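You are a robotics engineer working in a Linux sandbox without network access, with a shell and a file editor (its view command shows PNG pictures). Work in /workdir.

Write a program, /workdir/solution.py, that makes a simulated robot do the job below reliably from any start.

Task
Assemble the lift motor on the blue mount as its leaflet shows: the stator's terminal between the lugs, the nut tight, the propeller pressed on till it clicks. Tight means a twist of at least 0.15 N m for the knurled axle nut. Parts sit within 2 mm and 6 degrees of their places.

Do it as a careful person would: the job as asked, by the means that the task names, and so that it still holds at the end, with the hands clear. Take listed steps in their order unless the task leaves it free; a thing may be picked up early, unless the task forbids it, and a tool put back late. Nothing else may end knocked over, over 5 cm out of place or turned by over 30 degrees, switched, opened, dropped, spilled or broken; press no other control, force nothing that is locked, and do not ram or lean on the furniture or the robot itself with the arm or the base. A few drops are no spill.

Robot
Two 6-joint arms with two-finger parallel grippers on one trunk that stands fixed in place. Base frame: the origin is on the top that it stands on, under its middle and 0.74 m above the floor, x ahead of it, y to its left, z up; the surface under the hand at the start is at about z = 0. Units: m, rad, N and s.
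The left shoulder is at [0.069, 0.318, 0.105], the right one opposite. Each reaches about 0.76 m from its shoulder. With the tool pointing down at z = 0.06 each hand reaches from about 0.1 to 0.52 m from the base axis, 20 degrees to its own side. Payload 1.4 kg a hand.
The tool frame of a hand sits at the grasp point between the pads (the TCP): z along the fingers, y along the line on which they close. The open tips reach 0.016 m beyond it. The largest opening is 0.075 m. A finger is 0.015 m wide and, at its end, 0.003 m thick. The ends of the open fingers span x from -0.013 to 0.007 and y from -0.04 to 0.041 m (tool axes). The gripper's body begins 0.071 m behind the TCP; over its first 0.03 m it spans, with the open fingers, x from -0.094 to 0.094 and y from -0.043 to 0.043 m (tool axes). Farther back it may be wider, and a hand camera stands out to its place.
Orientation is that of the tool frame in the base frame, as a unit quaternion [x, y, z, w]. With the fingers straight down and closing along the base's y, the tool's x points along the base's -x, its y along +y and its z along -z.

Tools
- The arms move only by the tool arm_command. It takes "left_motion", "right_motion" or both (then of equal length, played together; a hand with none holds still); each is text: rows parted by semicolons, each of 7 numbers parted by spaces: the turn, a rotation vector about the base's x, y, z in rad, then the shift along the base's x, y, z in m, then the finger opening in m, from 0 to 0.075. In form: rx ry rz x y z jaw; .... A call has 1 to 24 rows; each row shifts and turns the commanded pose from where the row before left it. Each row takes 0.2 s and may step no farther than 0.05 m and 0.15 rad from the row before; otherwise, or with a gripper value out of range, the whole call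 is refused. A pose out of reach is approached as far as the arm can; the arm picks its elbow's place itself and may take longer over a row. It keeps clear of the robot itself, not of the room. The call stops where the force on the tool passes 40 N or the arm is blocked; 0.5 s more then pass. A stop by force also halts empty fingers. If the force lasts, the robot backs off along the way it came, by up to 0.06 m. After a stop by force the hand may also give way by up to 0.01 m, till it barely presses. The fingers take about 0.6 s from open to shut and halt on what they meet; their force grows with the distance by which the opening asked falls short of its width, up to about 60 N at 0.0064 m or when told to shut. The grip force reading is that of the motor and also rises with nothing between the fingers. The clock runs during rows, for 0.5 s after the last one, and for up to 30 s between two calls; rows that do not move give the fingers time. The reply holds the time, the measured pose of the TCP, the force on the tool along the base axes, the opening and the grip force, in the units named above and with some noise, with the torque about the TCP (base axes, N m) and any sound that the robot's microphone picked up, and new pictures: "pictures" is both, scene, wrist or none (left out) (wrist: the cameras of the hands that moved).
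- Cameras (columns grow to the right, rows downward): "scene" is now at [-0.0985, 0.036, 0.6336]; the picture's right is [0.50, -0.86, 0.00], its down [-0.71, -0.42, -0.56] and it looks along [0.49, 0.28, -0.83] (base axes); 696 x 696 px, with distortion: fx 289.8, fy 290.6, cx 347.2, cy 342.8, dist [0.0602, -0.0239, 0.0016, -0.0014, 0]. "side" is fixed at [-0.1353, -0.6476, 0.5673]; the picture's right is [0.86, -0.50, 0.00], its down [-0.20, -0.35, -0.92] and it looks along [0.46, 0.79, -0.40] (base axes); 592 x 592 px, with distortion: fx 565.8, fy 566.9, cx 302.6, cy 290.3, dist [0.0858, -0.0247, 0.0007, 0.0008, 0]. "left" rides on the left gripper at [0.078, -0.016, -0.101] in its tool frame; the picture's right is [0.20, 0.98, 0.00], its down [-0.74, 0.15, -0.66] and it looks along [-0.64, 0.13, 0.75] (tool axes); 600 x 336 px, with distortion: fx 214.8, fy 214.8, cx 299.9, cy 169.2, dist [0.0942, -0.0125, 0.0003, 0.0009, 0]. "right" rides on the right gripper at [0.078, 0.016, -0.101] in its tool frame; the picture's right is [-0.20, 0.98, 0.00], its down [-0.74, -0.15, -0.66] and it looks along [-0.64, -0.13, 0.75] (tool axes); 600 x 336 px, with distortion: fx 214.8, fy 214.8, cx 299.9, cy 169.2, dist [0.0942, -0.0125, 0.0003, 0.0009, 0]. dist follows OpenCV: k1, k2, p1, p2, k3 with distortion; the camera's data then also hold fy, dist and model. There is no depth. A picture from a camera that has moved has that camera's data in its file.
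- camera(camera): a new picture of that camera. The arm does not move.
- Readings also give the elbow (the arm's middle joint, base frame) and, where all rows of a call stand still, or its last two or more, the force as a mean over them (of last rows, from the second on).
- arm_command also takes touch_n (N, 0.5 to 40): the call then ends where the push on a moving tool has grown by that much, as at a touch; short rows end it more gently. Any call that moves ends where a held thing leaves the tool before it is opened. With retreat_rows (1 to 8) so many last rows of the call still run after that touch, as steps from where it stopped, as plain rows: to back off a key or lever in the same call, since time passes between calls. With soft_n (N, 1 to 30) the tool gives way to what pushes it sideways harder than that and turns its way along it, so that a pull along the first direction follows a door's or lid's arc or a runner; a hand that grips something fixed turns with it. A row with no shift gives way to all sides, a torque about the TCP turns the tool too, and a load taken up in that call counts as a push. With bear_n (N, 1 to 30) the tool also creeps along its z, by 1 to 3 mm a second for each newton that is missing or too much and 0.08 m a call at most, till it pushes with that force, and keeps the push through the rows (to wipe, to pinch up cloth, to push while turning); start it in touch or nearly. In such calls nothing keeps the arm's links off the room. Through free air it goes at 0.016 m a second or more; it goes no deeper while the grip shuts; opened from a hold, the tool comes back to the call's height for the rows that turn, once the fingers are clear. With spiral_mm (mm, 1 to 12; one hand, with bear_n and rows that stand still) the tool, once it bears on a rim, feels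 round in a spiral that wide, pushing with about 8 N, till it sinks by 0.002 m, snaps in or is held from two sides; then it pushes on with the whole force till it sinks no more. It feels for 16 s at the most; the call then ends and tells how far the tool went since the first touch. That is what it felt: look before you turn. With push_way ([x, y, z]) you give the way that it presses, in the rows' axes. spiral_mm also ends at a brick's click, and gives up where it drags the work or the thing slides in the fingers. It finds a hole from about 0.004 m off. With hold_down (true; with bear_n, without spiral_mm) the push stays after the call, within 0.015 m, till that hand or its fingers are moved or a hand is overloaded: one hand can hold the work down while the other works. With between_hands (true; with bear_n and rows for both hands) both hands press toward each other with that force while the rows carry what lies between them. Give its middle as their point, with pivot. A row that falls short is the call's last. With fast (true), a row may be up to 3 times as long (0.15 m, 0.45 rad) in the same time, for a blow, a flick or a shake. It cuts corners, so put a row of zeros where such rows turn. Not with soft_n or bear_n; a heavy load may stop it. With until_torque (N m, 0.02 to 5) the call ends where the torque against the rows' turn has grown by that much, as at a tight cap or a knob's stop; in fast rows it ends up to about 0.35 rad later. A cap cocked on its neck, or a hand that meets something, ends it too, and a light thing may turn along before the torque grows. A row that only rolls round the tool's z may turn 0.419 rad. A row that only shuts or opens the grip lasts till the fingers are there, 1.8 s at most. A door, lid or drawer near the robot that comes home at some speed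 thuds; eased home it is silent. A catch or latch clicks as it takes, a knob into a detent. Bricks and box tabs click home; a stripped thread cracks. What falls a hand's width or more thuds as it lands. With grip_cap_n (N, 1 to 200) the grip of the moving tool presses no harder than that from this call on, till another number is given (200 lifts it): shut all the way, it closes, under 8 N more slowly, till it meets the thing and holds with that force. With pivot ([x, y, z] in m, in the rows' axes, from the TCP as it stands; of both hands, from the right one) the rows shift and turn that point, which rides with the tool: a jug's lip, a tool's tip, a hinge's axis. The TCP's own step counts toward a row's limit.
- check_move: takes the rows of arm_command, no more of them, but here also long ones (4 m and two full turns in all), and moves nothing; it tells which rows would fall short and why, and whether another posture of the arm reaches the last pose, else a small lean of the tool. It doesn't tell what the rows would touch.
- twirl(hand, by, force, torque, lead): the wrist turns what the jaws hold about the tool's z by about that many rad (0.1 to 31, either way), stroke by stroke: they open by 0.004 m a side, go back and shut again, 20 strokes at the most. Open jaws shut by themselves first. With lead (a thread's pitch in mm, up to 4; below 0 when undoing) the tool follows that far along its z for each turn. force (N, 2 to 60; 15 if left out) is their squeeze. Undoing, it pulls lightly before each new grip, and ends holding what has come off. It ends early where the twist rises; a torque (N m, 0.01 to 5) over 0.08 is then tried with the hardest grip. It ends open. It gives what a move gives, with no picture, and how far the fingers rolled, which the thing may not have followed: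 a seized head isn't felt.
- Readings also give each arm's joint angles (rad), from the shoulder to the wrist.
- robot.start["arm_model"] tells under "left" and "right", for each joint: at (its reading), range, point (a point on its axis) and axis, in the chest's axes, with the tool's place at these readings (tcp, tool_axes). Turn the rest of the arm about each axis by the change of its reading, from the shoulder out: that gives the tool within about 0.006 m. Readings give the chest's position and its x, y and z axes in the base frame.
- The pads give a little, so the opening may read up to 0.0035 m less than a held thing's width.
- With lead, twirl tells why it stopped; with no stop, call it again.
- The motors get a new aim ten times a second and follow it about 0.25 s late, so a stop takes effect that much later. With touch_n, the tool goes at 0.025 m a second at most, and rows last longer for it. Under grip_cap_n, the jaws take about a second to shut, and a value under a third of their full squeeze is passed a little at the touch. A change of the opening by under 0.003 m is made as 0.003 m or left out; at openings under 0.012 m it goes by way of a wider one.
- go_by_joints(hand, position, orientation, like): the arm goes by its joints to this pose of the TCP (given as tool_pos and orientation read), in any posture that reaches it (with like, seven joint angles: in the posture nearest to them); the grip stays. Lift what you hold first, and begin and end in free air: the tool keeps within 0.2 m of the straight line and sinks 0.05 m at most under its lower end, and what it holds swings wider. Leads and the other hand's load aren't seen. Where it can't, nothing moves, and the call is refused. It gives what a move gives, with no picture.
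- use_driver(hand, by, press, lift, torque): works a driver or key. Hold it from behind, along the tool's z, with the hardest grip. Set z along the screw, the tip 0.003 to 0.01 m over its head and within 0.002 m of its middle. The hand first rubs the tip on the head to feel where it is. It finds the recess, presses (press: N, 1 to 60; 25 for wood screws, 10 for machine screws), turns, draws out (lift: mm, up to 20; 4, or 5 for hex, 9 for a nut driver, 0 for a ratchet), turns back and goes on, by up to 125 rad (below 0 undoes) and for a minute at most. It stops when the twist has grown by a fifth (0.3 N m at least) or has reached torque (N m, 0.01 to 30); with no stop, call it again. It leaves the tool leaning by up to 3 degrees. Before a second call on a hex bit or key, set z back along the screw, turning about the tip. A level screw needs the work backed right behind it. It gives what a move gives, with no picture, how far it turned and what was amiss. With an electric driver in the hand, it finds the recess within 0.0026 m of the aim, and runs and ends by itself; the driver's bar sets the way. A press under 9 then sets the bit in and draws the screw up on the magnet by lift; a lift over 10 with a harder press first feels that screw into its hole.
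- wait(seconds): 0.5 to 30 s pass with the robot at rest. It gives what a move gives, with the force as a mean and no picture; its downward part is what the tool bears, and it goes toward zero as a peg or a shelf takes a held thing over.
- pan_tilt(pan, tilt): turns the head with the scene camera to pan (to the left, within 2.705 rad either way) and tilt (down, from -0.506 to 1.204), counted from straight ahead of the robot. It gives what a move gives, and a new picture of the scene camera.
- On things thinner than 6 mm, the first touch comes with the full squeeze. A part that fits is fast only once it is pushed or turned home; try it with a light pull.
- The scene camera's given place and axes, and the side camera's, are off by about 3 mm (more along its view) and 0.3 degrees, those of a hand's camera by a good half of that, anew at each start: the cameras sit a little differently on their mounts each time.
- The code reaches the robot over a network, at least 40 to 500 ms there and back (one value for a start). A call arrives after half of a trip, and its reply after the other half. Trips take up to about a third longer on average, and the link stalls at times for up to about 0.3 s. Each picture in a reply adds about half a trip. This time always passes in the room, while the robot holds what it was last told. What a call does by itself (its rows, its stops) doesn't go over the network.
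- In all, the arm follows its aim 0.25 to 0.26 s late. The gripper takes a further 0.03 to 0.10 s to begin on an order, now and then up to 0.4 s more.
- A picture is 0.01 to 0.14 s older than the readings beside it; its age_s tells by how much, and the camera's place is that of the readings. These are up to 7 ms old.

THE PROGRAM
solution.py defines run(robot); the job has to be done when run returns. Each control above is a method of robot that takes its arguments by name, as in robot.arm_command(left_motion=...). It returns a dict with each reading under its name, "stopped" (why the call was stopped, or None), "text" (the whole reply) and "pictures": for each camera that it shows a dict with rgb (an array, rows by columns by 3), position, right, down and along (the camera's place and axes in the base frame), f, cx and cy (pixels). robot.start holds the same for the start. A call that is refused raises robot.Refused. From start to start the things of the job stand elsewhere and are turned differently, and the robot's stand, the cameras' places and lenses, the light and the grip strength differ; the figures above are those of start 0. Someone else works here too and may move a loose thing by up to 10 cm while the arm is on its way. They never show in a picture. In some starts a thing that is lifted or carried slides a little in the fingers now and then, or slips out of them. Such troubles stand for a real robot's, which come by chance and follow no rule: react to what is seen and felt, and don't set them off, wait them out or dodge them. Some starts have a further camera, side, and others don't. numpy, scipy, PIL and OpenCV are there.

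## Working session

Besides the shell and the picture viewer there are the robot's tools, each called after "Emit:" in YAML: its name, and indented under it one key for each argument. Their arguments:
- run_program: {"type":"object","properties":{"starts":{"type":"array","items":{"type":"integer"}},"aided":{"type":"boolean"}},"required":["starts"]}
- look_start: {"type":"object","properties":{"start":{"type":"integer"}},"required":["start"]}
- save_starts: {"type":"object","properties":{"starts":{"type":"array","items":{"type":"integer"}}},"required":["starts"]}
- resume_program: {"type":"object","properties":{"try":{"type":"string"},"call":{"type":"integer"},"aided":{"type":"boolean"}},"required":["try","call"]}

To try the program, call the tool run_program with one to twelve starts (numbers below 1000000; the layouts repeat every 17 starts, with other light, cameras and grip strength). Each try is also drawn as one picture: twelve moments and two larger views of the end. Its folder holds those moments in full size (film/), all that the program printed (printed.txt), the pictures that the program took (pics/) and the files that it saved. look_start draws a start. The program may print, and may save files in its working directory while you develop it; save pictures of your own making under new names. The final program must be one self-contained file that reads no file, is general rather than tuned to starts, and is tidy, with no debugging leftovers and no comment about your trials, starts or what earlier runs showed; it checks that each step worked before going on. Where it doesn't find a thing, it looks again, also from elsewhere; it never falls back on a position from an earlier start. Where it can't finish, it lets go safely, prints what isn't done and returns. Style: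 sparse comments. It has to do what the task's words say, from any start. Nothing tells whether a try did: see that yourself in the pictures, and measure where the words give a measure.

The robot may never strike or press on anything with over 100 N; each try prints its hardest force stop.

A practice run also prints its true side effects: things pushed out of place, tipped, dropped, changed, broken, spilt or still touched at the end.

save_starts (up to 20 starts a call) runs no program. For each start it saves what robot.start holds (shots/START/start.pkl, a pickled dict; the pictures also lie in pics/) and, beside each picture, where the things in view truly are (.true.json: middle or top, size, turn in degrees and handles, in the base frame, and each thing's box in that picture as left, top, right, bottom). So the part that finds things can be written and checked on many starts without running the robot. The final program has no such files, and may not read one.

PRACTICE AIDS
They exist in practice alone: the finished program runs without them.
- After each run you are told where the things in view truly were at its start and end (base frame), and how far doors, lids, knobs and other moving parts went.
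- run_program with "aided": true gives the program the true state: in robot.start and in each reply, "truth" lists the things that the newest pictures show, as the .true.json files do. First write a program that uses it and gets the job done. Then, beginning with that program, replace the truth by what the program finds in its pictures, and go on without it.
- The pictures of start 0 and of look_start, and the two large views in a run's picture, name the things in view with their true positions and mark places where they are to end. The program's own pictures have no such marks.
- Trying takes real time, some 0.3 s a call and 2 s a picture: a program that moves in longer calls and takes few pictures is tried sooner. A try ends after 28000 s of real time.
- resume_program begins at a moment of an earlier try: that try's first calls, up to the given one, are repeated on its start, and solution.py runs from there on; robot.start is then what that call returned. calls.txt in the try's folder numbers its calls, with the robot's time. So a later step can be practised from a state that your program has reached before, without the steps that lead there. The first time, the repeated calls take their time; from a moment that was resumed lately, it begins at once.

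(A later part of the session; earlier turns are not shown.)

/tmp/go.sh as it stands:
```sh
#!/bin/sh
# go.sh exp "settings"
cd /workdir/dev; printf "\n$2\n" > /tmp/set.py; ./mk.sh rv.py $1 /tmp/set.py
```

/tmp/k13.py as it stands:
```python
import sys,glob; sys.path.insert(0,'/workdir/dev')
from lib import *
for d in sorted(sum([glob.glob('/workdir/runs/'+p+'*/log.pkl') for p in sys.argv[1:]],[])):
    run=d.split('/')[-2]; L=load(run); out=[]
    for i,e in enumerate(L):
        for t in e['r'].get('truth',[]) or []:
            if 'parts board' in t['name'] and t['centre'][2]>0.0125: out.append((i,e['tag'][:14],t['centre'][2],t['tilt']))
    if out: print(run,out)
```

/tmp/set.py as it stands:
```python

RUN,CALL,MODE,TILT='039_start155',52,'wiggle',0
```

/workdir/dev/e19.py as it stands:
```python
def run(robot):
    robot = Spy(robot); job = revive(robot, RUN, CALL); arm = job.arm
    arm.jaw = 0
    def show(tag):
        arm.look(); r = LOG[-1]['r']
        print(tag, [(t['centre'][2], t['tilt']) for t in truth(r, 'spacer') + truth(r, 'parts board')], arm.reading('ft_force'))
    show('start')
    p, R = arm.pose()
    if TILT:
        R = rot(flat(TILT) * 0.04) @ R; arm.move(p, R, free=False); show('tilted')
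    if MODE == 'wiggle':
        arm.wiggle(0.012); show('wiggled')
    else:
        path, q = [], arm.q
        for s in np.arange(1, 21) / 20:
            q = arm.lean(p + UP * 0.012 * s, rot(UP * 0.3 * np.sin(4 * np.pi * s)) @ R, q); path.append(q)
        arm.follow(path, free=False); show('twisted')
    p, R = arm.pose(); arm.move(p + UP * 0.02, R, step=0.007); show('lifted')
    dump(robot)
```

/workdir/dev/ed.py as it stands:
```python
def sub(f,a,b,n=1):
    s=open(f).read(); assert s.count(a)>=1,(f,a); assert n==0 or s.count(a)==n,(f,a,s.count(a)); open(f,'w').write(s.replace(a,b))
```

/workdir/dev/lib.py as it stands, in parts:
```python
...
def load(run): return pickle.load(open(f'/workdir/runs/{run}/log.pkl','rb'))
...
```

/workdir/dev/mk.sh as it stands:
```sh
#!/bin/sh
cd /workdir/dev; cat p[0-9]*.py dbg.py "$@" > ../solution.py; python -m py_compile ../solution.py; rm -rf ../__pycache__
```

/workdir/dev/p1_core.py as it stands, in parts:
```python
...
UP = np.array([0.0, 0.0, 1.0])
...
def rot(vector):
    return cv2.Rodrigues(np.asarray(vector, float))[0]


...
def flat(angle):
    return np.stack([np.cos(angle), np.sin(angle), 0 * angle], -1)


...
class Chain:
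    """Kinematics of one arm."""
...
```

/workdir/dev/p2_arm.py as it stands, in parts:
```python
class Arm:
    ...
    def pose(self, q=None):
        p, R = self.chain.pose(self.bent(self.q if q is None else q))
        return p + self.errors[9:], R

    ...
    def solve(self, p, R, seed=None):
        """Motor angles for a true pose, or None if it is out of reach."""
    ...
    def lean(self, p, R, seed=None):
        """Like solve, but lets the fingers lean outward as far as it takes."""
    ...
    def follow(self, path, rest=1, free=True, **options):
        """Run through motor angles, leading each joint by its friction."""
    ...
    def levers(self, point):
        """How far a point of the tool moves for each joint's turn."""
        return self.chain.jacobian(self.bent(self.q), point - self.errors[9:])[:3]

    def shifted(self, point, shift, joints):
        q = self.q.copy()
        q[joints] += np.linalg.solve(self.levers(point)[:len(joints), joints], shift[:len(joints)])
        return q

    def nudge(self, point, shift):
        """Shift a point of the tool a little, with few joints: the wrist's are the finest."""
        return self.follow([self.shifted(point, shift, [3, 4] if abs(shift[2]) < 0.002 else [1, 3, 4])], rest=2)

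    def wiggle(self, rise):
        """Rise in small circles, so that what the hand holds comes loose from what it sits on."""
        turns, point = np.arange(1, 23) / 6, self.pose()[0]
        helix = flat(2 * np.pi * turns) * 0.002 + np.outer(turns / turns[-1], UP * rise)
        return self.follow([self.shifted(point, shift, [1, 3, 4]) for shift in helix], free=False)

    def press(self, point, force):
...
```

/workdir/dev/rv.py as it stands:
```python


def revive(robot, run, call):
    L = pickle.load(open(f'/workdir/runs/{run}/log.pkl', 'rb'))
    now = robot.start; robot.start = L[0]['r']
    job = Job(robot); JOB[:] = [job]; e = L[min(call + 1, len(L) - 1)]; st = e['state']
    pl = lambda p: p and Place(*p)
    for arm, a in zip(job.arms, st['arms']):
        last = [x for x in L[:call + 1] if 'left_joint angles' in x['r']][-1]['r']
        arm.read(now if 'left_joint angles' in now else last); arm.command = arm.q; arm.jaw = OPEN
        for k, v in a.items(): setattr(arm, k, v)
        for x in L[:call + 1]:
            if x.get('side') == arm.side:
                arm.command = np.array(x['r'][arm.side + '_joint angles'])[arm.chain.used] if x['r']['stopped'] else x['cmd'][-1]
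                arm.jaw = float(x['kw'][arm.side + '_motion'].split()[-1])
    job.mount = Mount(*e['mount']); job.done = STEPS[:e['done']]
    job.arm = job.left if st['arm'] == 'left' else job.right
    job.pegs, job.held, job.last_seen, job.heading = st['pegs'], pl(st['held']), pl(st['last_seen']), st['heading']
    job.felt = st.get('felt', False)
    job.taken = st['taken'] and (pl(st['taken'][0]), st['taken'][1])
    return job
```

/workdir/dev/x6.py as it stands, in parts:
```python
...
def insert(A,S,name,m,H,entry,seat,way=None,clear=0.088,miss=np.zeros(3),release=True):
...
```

Emit:
resume_program:
  try: "039_start155"
  call: 52
  aided: true

```text
start 155: the program ran to its end; ended at 82 s after 5 calls; force stops 0; side effects: lift board is still touched; lift spacer is still touched; picture: runs/040_start155/film.png
truly, at the start (base frame, m): ball bearing middle [0.206, 0.204, 0.022], turned 62.0 degrees; ball bearing middle [0.259, 0.176, 0.022], turned 62.0 degrees; brass bearing spacer middle [0.181, 0.156, 0.023], turned 62.0 degrees; copper-wound stator middle [0.248, 0.108, 0.019], turned 60.0 degrees; rotor bell middle [0.113, 0.04, 0.014], turned -107.0 degrees; knurled axle nut middle [0.352, 0.089, 0.018], turned -149.0 degrees; spinner propeller middle [0.318, 0.389, 0.02], turned 54.0 degrees; lift motor leaflet middle [0.579, 0.343, 0.133], turned -88.0 degrees; quadcopter hub plate middle [0.325, -0.42, 0.024], turned -90.0 degrees; white motor arm middle [0.38, -0.12, 0.039], turned 90.0 degrees; arm board middle [0.347, -0.12, 0.009], turned -90.0 degrees; top plate middle [0.462, -0.12, 0.023], turned 0.0 degrees; red motor arm middle [0.324, -0.12, 0.039], turned 90.0 degrees; quadcopter leaflet middle [0.596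, -0.42, 0.133], turned -90.0 degrees; white motor arm middle [0.268, -0.12, 0.039], turned 90.0 degrees; motor parts board middle [0.265, 0.123, 0.012], turned -118.0 degrees
truly, at the end (base frame, m): ball bearing middle [0.209, 0.201, 0.046], turned 63.0 degrees; ball bearing middle [0.317, 0.3, 0.039], turned 90.0 degrees; brass bearing spacer middle [0.183, 0.153, 0.05], turned 64.0 degrees; copper-wound stator middle [0.251, 0.106, 0.034], turned 61.0 degrees; rotor bell middle [0.113, 0.04, 0.014], turned -107.0 degrees; knurled axle nut middle [0.355, 0.087, 0.021], turned -148.0 degrees; spinner propeller middle [0.318, 0.389, 0.02], turned 54.0 degrees; motor parts board middle [0.267, 0.121, 0.026], turned -118.0 degrees; quadcopter hub plate middle [0.325, -0.42, 0.024], turned -90.0 degrees; red motor arm middle [0.212, -0.12, 0.039], turned 90.0 degrees; white motor arm middle [0.268, -0.12, 0.039], turned 90.0 degrees; quadcopter leaflet middle [0.596, -0.42, 0.133], turned -90.0 degrees; red motor arm middle [0.324, -0.12, 0.039], turned 90.0 degrees; arm board middle [0.347, -0.12, 0.009], turned -90.0 degrees; white motor arm middle [0.38, -0.12, 0.039], turned 90.0 degrees; flight controller middle [0.412, -0.665, 0.016], turned -90.0 degrees
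start [(0.023, 1), (0.012, 0)] [-0.6 -1.2  6. ]
wiggled [(0.033, 2), (0.016, 2)] [ 1.  -1.6 -2.5]
lifted [(0.05, 2), (0.026, 7)] [ 0.7  1.  -4.2]
calls 5 clock [82.2] []
```

```bash
/tmp/go.sh e19.py "RUN,CALL,MODE,TILT='039_start155',52,'twist',0"
```

```text
(no output)
```

Emit:
resume_program:
  try: "039_start155"
  call: 52
  aided: true

```text
start 155: the program ran to its end; ended at 84 s after 6 calls; force stops 0; side effects: lift spacer is still touched; picture: runs/041_start155/film.png
truly, at the start (base frame, m): ball bearing middle [0.206, 0.204, 0.022], turned 62.0 degrees; ball bearing middle [0.259, 0.176, 0.022], turned 62.0 degrees; brass bearing spacer middle [0.181, 0.156, 0.023], turned 62.0 degrees; copper-wound stator middle [0.248, 0.108, 0.019], turned 60.0 degrees; rotor bell middle [0.113, 0.04, 0.014], turned -107.0 degrees; knurled axle nut middle [0.352, 0.089, 0.018], turned -149.0 degrees; spinner propeller middle [0.318, 0.389, 0.02], turned 54.0 degrees; lift motor leaflet middle [0.579, 0.343, 0.133], turned -88.0 degrees; quadcopter hub plate middle [0.325, -0.42, 0.024], turned -90.0 degrees; white motor arm middle [0.38, -0.12, 0.039], turned 90.0 degrees; arm board middle [0.347, -0.12, 0.009], turned -90.0 degrees; top plate middle [0.462, -0.12, 0.023], turned 0.0 degrees; red motor arm middle [0.324, -0.12, 0.039], turned 90.0 degrees; quadcopter leaflet middle [0.596, -0.42, 0.133], turned -90.0 degrees; white motor arm middle [0.268, -0.12, 0.039], turned 90.0 degrees; motor parts board middle [0.265, 0.123, 0.012], turned -118.0 degrees
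truly, at the end (base frame, m): ball bearing middle [0.207, 0.205, 0.022], turned 62.0 degrees; ball bearing middle [0.317, 0.3, 0.039], turned 90.0 degrees; brass bearing spacer middle [0.181, 0.156, 0.056], turned 64.0 degrees; copper-wound stator middle [0.249, 0.109, 0.019], turned 60.0 degrees; rotor bell middle [0.113, 0.04, 0.014], turned -107.0 degrees; knurled axle nut middle [0.352, 0.089, 0.018], turned -149.0 degrees; spinner propeller middle [0.318, 0.389, 0.02], turned 54.0 degrees; motor parts board middle [0.265, 0.123, 0.012], turned -118.0 degrees; quadcopter hub plate middle [0.325, -0.42, 0.024], turned -90.0 degrees; red motor arm middle [0.212, -0.12, 0.039], turned 90.0 degrees; white motor arm middle [0.268, -0.12, 0.039], turned 90.0 degrees; quadcopter leaflet middle [0.596, -0.42, 0.133], turned -90.0 degrees; red motor arm middle [0.324, -0.12, 0.039], turned 90.0 degrees; arm board middle [0.347, -0.12, 0.009], turned -90.0 degrees; white motor arm middle [0.38, -0.12, 0.039], turned 90.0 degrees; flight controller middle [0.412, -0.665, 0.016], turned -90.0 degrees
start [(0.023, 1), (0.012, 0)] [-0.6 -1.2  6. ]
twisted [(0.035, 1), (0.012, 0)] [-2.6  1.  -0.8]
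lifted [(0.056, 1), (0.012, 0)] [-0.2  0.  -2.4]
calls 6 clock [84.0] []
```

```bash
/tmp/go.sh e19.py "RUN,CALL,MODE,TILT='039_start155',52,'twist',1.0"
```

```text
(no output)
```

Emit:
resume_program:
  try: "039_start155"
  call: 52
  aided: true

```text
start 155: the program ran to its end; ended at 86 s after 8 calls; force stops 0; side effects: lift spacer is still touched; picture: runs/042_start155/film.png
truly, at the start (base frame, m): ball bearing middle [0.206, 0.204, 0.022], turned 62.0 degrees; ball bearing middle [0.259, 0.176, 0.022], turned 62.0 degrees; brass bearing spacer middle [0.181, 0.156, 0.023], turned 62.0 degrees; copper-wound stator middle [0.248, 0.108, 0.019], turned 60.0 degrees; rotor bell middle [0.113, 0.04, 0.014], turned -107.0 degrees; knurled axle nut middle [0.352, 0.089, 0.018], turned -149.0 degrees; spinner propeller middle [0.318, 0.389, 0.02], turned 54.0 degrees; lift motor leaflet middle [0.579, 0.343, 0.133], turned -88.0 degrees; quadcopter hub plate middle [0.325, -0.42, 0.024], turned -90.0 degrees; white motor arm middle [0.38, -0.12, 0.039], turned 90.0 degrees; arm board middle [0.347, -0.12, 0.009], turned -90.0 degrees; top plate middle [0.462, -0.12, 0.023], turned 0.0 degrees; red motor arm middle [0.324, -0.12, 0.039], turned 90.0 degrees; quadcopter leaflet middle [0.596, -0.42, 0.133], turned -90.0 degrees; white motor arm middle [0.268, -0.12, 0.039], turned 90.0 degrees; motor parts board middle [0.265, 0.123, 0.012], turned -118.0 degrees
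truly, at the end (base frame, m): ball bearing middle [0.207, 0.205, 0.022], turned 62.0 degrees; ball bearing middle [0.317, 0.3, 0.039], turned 90.0 degrees; brass bearing spacer middle [0.181, 0.156, 0.056], turned 64.0 degrees; copper-wound stator middle [0.249, 0.109, 0.019], turned 60.0 degrees; rotor bell middle [0.113, 0.04, 0.014], turned -107.0 degrees; knurled axle nut middle [0.352, 0.089, 0.018], turned -149.0 degrees; spinner propeller middle [0.318, 0.389, 0.02], turned 54.0 degrees; motor parts board middle [0.265, 0.123, 0.012], turned -118.0 degrees; quadcopter hub plate middle [0.325, -0.42, 0.024], turned -90.0 degrees; red motor arm middle [0.212, -0.12, 0.039], turned 90.0 degrees; white motor arm middle [0.268, -0.12, 0.039], turned 90.0 degrees; quadcopter leaflet middle [0.596, -0.42, 0.133], turned -90.0 degrees; red motor arm middle [0.324, -0.12, 0.039], turned 90.0 degrees; arm board middle [0.347, -0.12, 0.009], turned -90.0 degrees; white motor arm middle [0.38, -0.12, 0.039], turned 90.0 degrees; top plate middle [0.462, -0.12, 0.023], turned 0.0 degrees
start [(0.023, 1), (0.012, 0)] [-0.6 -1.2  6. ]
tilted [(0.023, 3), (0.012, 0)] [-2.7  1.1 -0.9]
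twisted [(0.036, 3), (0.012, 0)] [-0.2  0.5 -1.2]
lifted [(0.056, 3), (0.012, 0)] [-0.7  0.  -2.1]
calls 8 clock [85.3] []
```

```bash
/tmp/go.sh e19.py "RUN,CALL,MODE,TILT='039_start155',52,'twist',4.1"
```

```text
(no output)
```

Emit:
resume_program:
  try: "039_start155"
  call: 52
  aided: true

```text
start 155: the program ran to its end; ended at 85 s after 8 calls; force stops 0; side effects: lift spacer is still touched; picture: runs/043_start155/film.png
truly, at the start (base frame, m): ball bearing middle [0.206, 0.204, 0.022], turned 62.0 degrees; ball bearing middle [0.259, 0.176, 0.022], turned 62.0 degrees; brass bearing spacer middle [0.181, 0.156, 0.023], turned 62.0 degrees; copper-wound stator middle [0.248, 0.108, 0.019], turned 60.0 degrees; rotor bell middle [0.113, 0.04, 0.014], turned -107.0 degrees; knurled axle nut middle [0.352, 0.089, 0.018], turned -149.0 degrees; spinner propeller middle [0.318, 0.389, 0.02], turned 54.0 degrees; lift motor leaflet middle [0.579, 0.343, 0.133], turned -88.0 degrees; quadcopter hub plate middle [0.325, -0.42, 0.024], turned -90.0 degrees; white motor arm middle [0.38, -0.12, 0.039], turned 90.0 degrees; arm board middle [0.347, -0.12, 0.009], turned -90.0 degrees; top plate middle [0.462, -0.12, 0.023], turned 0.0 degrees; red motor arm middle [0.324, -0.12, 0.039], turned 90.0 degrees; quadcopter leaflet middle [0.596, -0.42, 0.133], turned -90.0 degrees; white motor arm middle [0.268, -0.12, 0.039], turned 90.0 degrees; motor parts board middle [0.265, 0.123, 0.012], turned -118.0 degrees
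truly, at the end (base frame, m): ball bearing middle [0.207, 0.205, 0.022], turned 62.0 degrees; ball bearing middle [0.317, 0.3, 0.039], turned 90.0 degrees; brass bearing spacer middle [0.18, 0.157, 0.055], turned 64.0 degrees; copper-wound stator middle [0.249, 0.109, 0.019], turned 60.0 degrees; rotor bell middle [0.113, 0.04, 0.014], turned -107.0 degrees; knurled axle nut middle [0.352, 0.089, 0.018], turned -149.0 degrees; spinner propeller middle [0.318, 0.389, 0.02], turned 54.0 degrees; motor parts board middle [0.265, 0.123, 0.012], turned -118.0 degrees; quadcopter hub plate middle [0.325, -0.42, 0.024], turned -90.0 degrees; red motor arm middle [0.212, -0.12, 0.039], turned 90.0 degrees; white motor arm middle [0.268, -0.12, 0.039], turned 90.0 degrees; quadcopter leaflet middle [0.596, -0.42, 0.133], turned -90.0 degrees; arm board middle [0.347, -0.12, 0.009], turned -90.0 degrees; red motor arm middle [0.324, -0.12, 0.039], turned 90.0 degrees; white motor arm middle [0.38, -0.12, 0.039], turned 90.0 degrees; flight controller middle [0.412, -0.665, 0.016], turned -90.0 degrees
start [(0.023, 1), (0.012, 0)] [-0.6 -1.2  6. ]
tilted [(0.023, 1), (0.012, 0)] [ 2.8 -1.3  1.3]
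twisted [(0.035, 2), (0.012, 0)] [-2.4  1.5 -1.5]
lifted [(0.055, 1), (0.012, 0)] [-0.5  0.  -2.2]
calls 8 clock [85.2] []
```

```bash
cd /workdir && python - <<'E'
import sys; sys.path.insert(0,'dev')
from lib import *
L=load('039_start155'); print(Chain(L[0]['r'],'left').limits.T)
E
grep -h "plan " runs/03[3489]*/notes.txt | awk '{print ($6<0?-$6:$6)}' | sort -n | awk '{a[NR]=$1} END{print a[int(NR*.5)],a[int(NR*.9)],a[int(NR*.99)],a[NR]}'
cd dev; python - <<'E'
from ed import sub
sub('p2_arm.py','''    def wiggle(self, rise):
        """Rise in small circles, so that what the hand holds comes loose from what it sits on."""
        turns, point = np.arange(1, 23) / 6, self.pose()[0]
        helix = flat(2 * np.pi * turns) * 0.002 + np.outer(turns / turns[-1], UP * rise)
        return self.follow([self.shifted(point, shift, [1, 3, 4]) for shift in helix], free=False)
''','''    def twist_off(self, rise):
        """Rise while turning to and fro, so that the held part comes loose from what it sits on."""
        (p, R), path = self.pose(), [self.q]
        for s in np.arange(1, 31) / 30:
            path.append(self.lean(p + UP * rise * s, rot(UP * 0.2 * np.sin(6 * np.pi * s)) @ R, path[-1]))
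        return self.follow(path[1:], free=False)
''')
sub('p8_job.py','arm.wiggle(0.012)','arm.twist_off(0.012)')
sub('p2_arm.py','''    def shifted(self, point, shift, joints):
        q = self.q.copy()
        q[joints] += np.linalg.solve(self.levers(point)[:len(joints), joints], shift[:len(joints)])
        return q

''','')
sub('p2_arm.py','''        return self.follow([self.shifted(point, shift, [3, 4] if abs(shift[2]) < 0.002 else [1, 3, 4])], rest=2)
''','''        q, joints = self.q.copy(), [3, 4] if abs(shift[2]) < 0.002 else [1, 3, 4]
        q[joints] += np.linalg.solve(self.levers(point)[:len(joints), joints], shift[:len(joints)])
        return self.follow([q], rest=2)
''')
sub('e19.py',"arm.wiggle(0.012)","arm.twist_off(0.012)")
E
grep -n shifted p*.py; /tmp/go.sh e19.py "RUN,CALL,MODE,TILT='039_start155',52,'wiggle',2.6"
```

```text
[[-2.583 -1.536  0.035 -1.536  0.035 -2.059]
 [ 3.019  2.059  3.054  1.536  3.107  2.059]]
0.179 0.821 1.4 1.834
```

Emit:
resume_program:
  try: "039_start155"
  call: 52
  aided: true

```text
start 155: the program ran to its end; ended at 86 s after 8 calls; force stops 0; side effects: lift spacer is still touched; picture: runs/044_start155/film.png
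truly, at the start (base frame, m): ball bearing middle [0.206, 0.204, 0.022], turned 62.0 degrees; ball bearing middle [0.259, 0.176, 0.022], turned 62.0 degrees; brass bearing spacer middle [0.181, 0.156, 0.023], turned 62.0 degrees; copper-wound stator middle [0.248, 0.108, 0.019], turned 60.0 degrees; rotor bell middle [0.113, 0.04, 0.014], turned -107.0 degrees; knurled axle nut middle [0.352, 0.089, 0.018], turned -149.0 degrees; spinner propeller middle [0.318, 0.389, 0.02], turned 54.0 degrees; lift motor leaflet middle [0.579, 0.343, 0.133], turned -88.0 degrees; quadcopter hub plate middle [0.325, -0.42, 0.024], turned -90.0 degrees; white motor arm middle [0.38, -0.12, 0.039], turned 90.0 degrees; arm board middle [0.347, -0.12, 0.009], turned -90.0 degrees; top plate middle [0.462, -0.12, 0.023], turned 0.0 degrees; red motor arm middle [0.324, -0.12, 0.039], turned 90.0 degrees; quadcopter leaflet middle [0.596, -0.42, 0.133], turned -90.0 degrees; white motor arm middle [0.268, -0.12, 0.039], turned 90.0 degrees; motor parts board middle [0.265, 0.123, 0.012], turned -118.0 degrees
truly, at the end (base frame, m): ball bearing middle [0.207, 0.205, 0.022], turned 62.0 degrees; ball bearing middle [0.317, 0.3, 0.039], turned 90.0 degrees; brass bearing spacer middle [0.18, 0.157, 0.055], turned 64.0 degrees; copper-wound stator middle [0.249, 0.109, 0.019], turned 60.0 degrees; rotor bell middle [0.113, 0.04, 0.014], turned -107.0 degrees; knurled axle nut middle [0.352, 0.089, 0.018], turned -149.0 degrees; spinner propeller middle [0.318, 0.389, 0.02], turned 54.0 degrees; motor parts board middle [0.265, 0.123, 0.012], turned -118.0 degrees; quadcopter hub plate middle [0.325, -0.42, 0.024], turned -90.0 degrees; red motor arm middle [0.212, -0.12, 0.039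], turned 90.0 degrees; white motor arm middle [0.268, -0.12, 0.039], turned 90.0 degrees; quadcopter leaflet middle [0.596, -0.42, 0.133], turned -90.0 degrees; arm board middle [0.347, -0.12, 0.009], turned -90.0 degrees; red motor arm middle [0.324, -0.12, 0.039], turned 90.0 degrees; white motor arm middle [0.38, -0.12, 0.039], turned 90.0 degrees; flight controller middle [0.412, -0.665, 0.016], turned -90.0 degrees
start [(0.023, 1), (0.012, 0)] [-0.6 -1.2  6. ]
tilted [(0.023, 1), (0.012, 0)] [ 2.1 -2.2  0.8]
wiggled [(0.035, 1), (0.012, 0)] [ 1.3 -2.7  0.1]
lifted [(0.055, 1), (0.012, 0)] [-0.6 -0.1 -2.1]
calls 8 clock [85.8] []
```

```bash
cd /workdir/dev; python - <<'E'
from ed import sub
sub('p2_arm.py','''        (p, R), path = self.pose(), [self.q]
''','''        (p, R), path, swing = self.pose(), [self.q], min(0.2, 1.98 - abs(self.q[5]))
''')
sub('p2_arm.py',"rot(UP * 0.2 * np.sin","rot(UP * swing * np.sin")
E
./mk.sh
```

```text
(no output)
```

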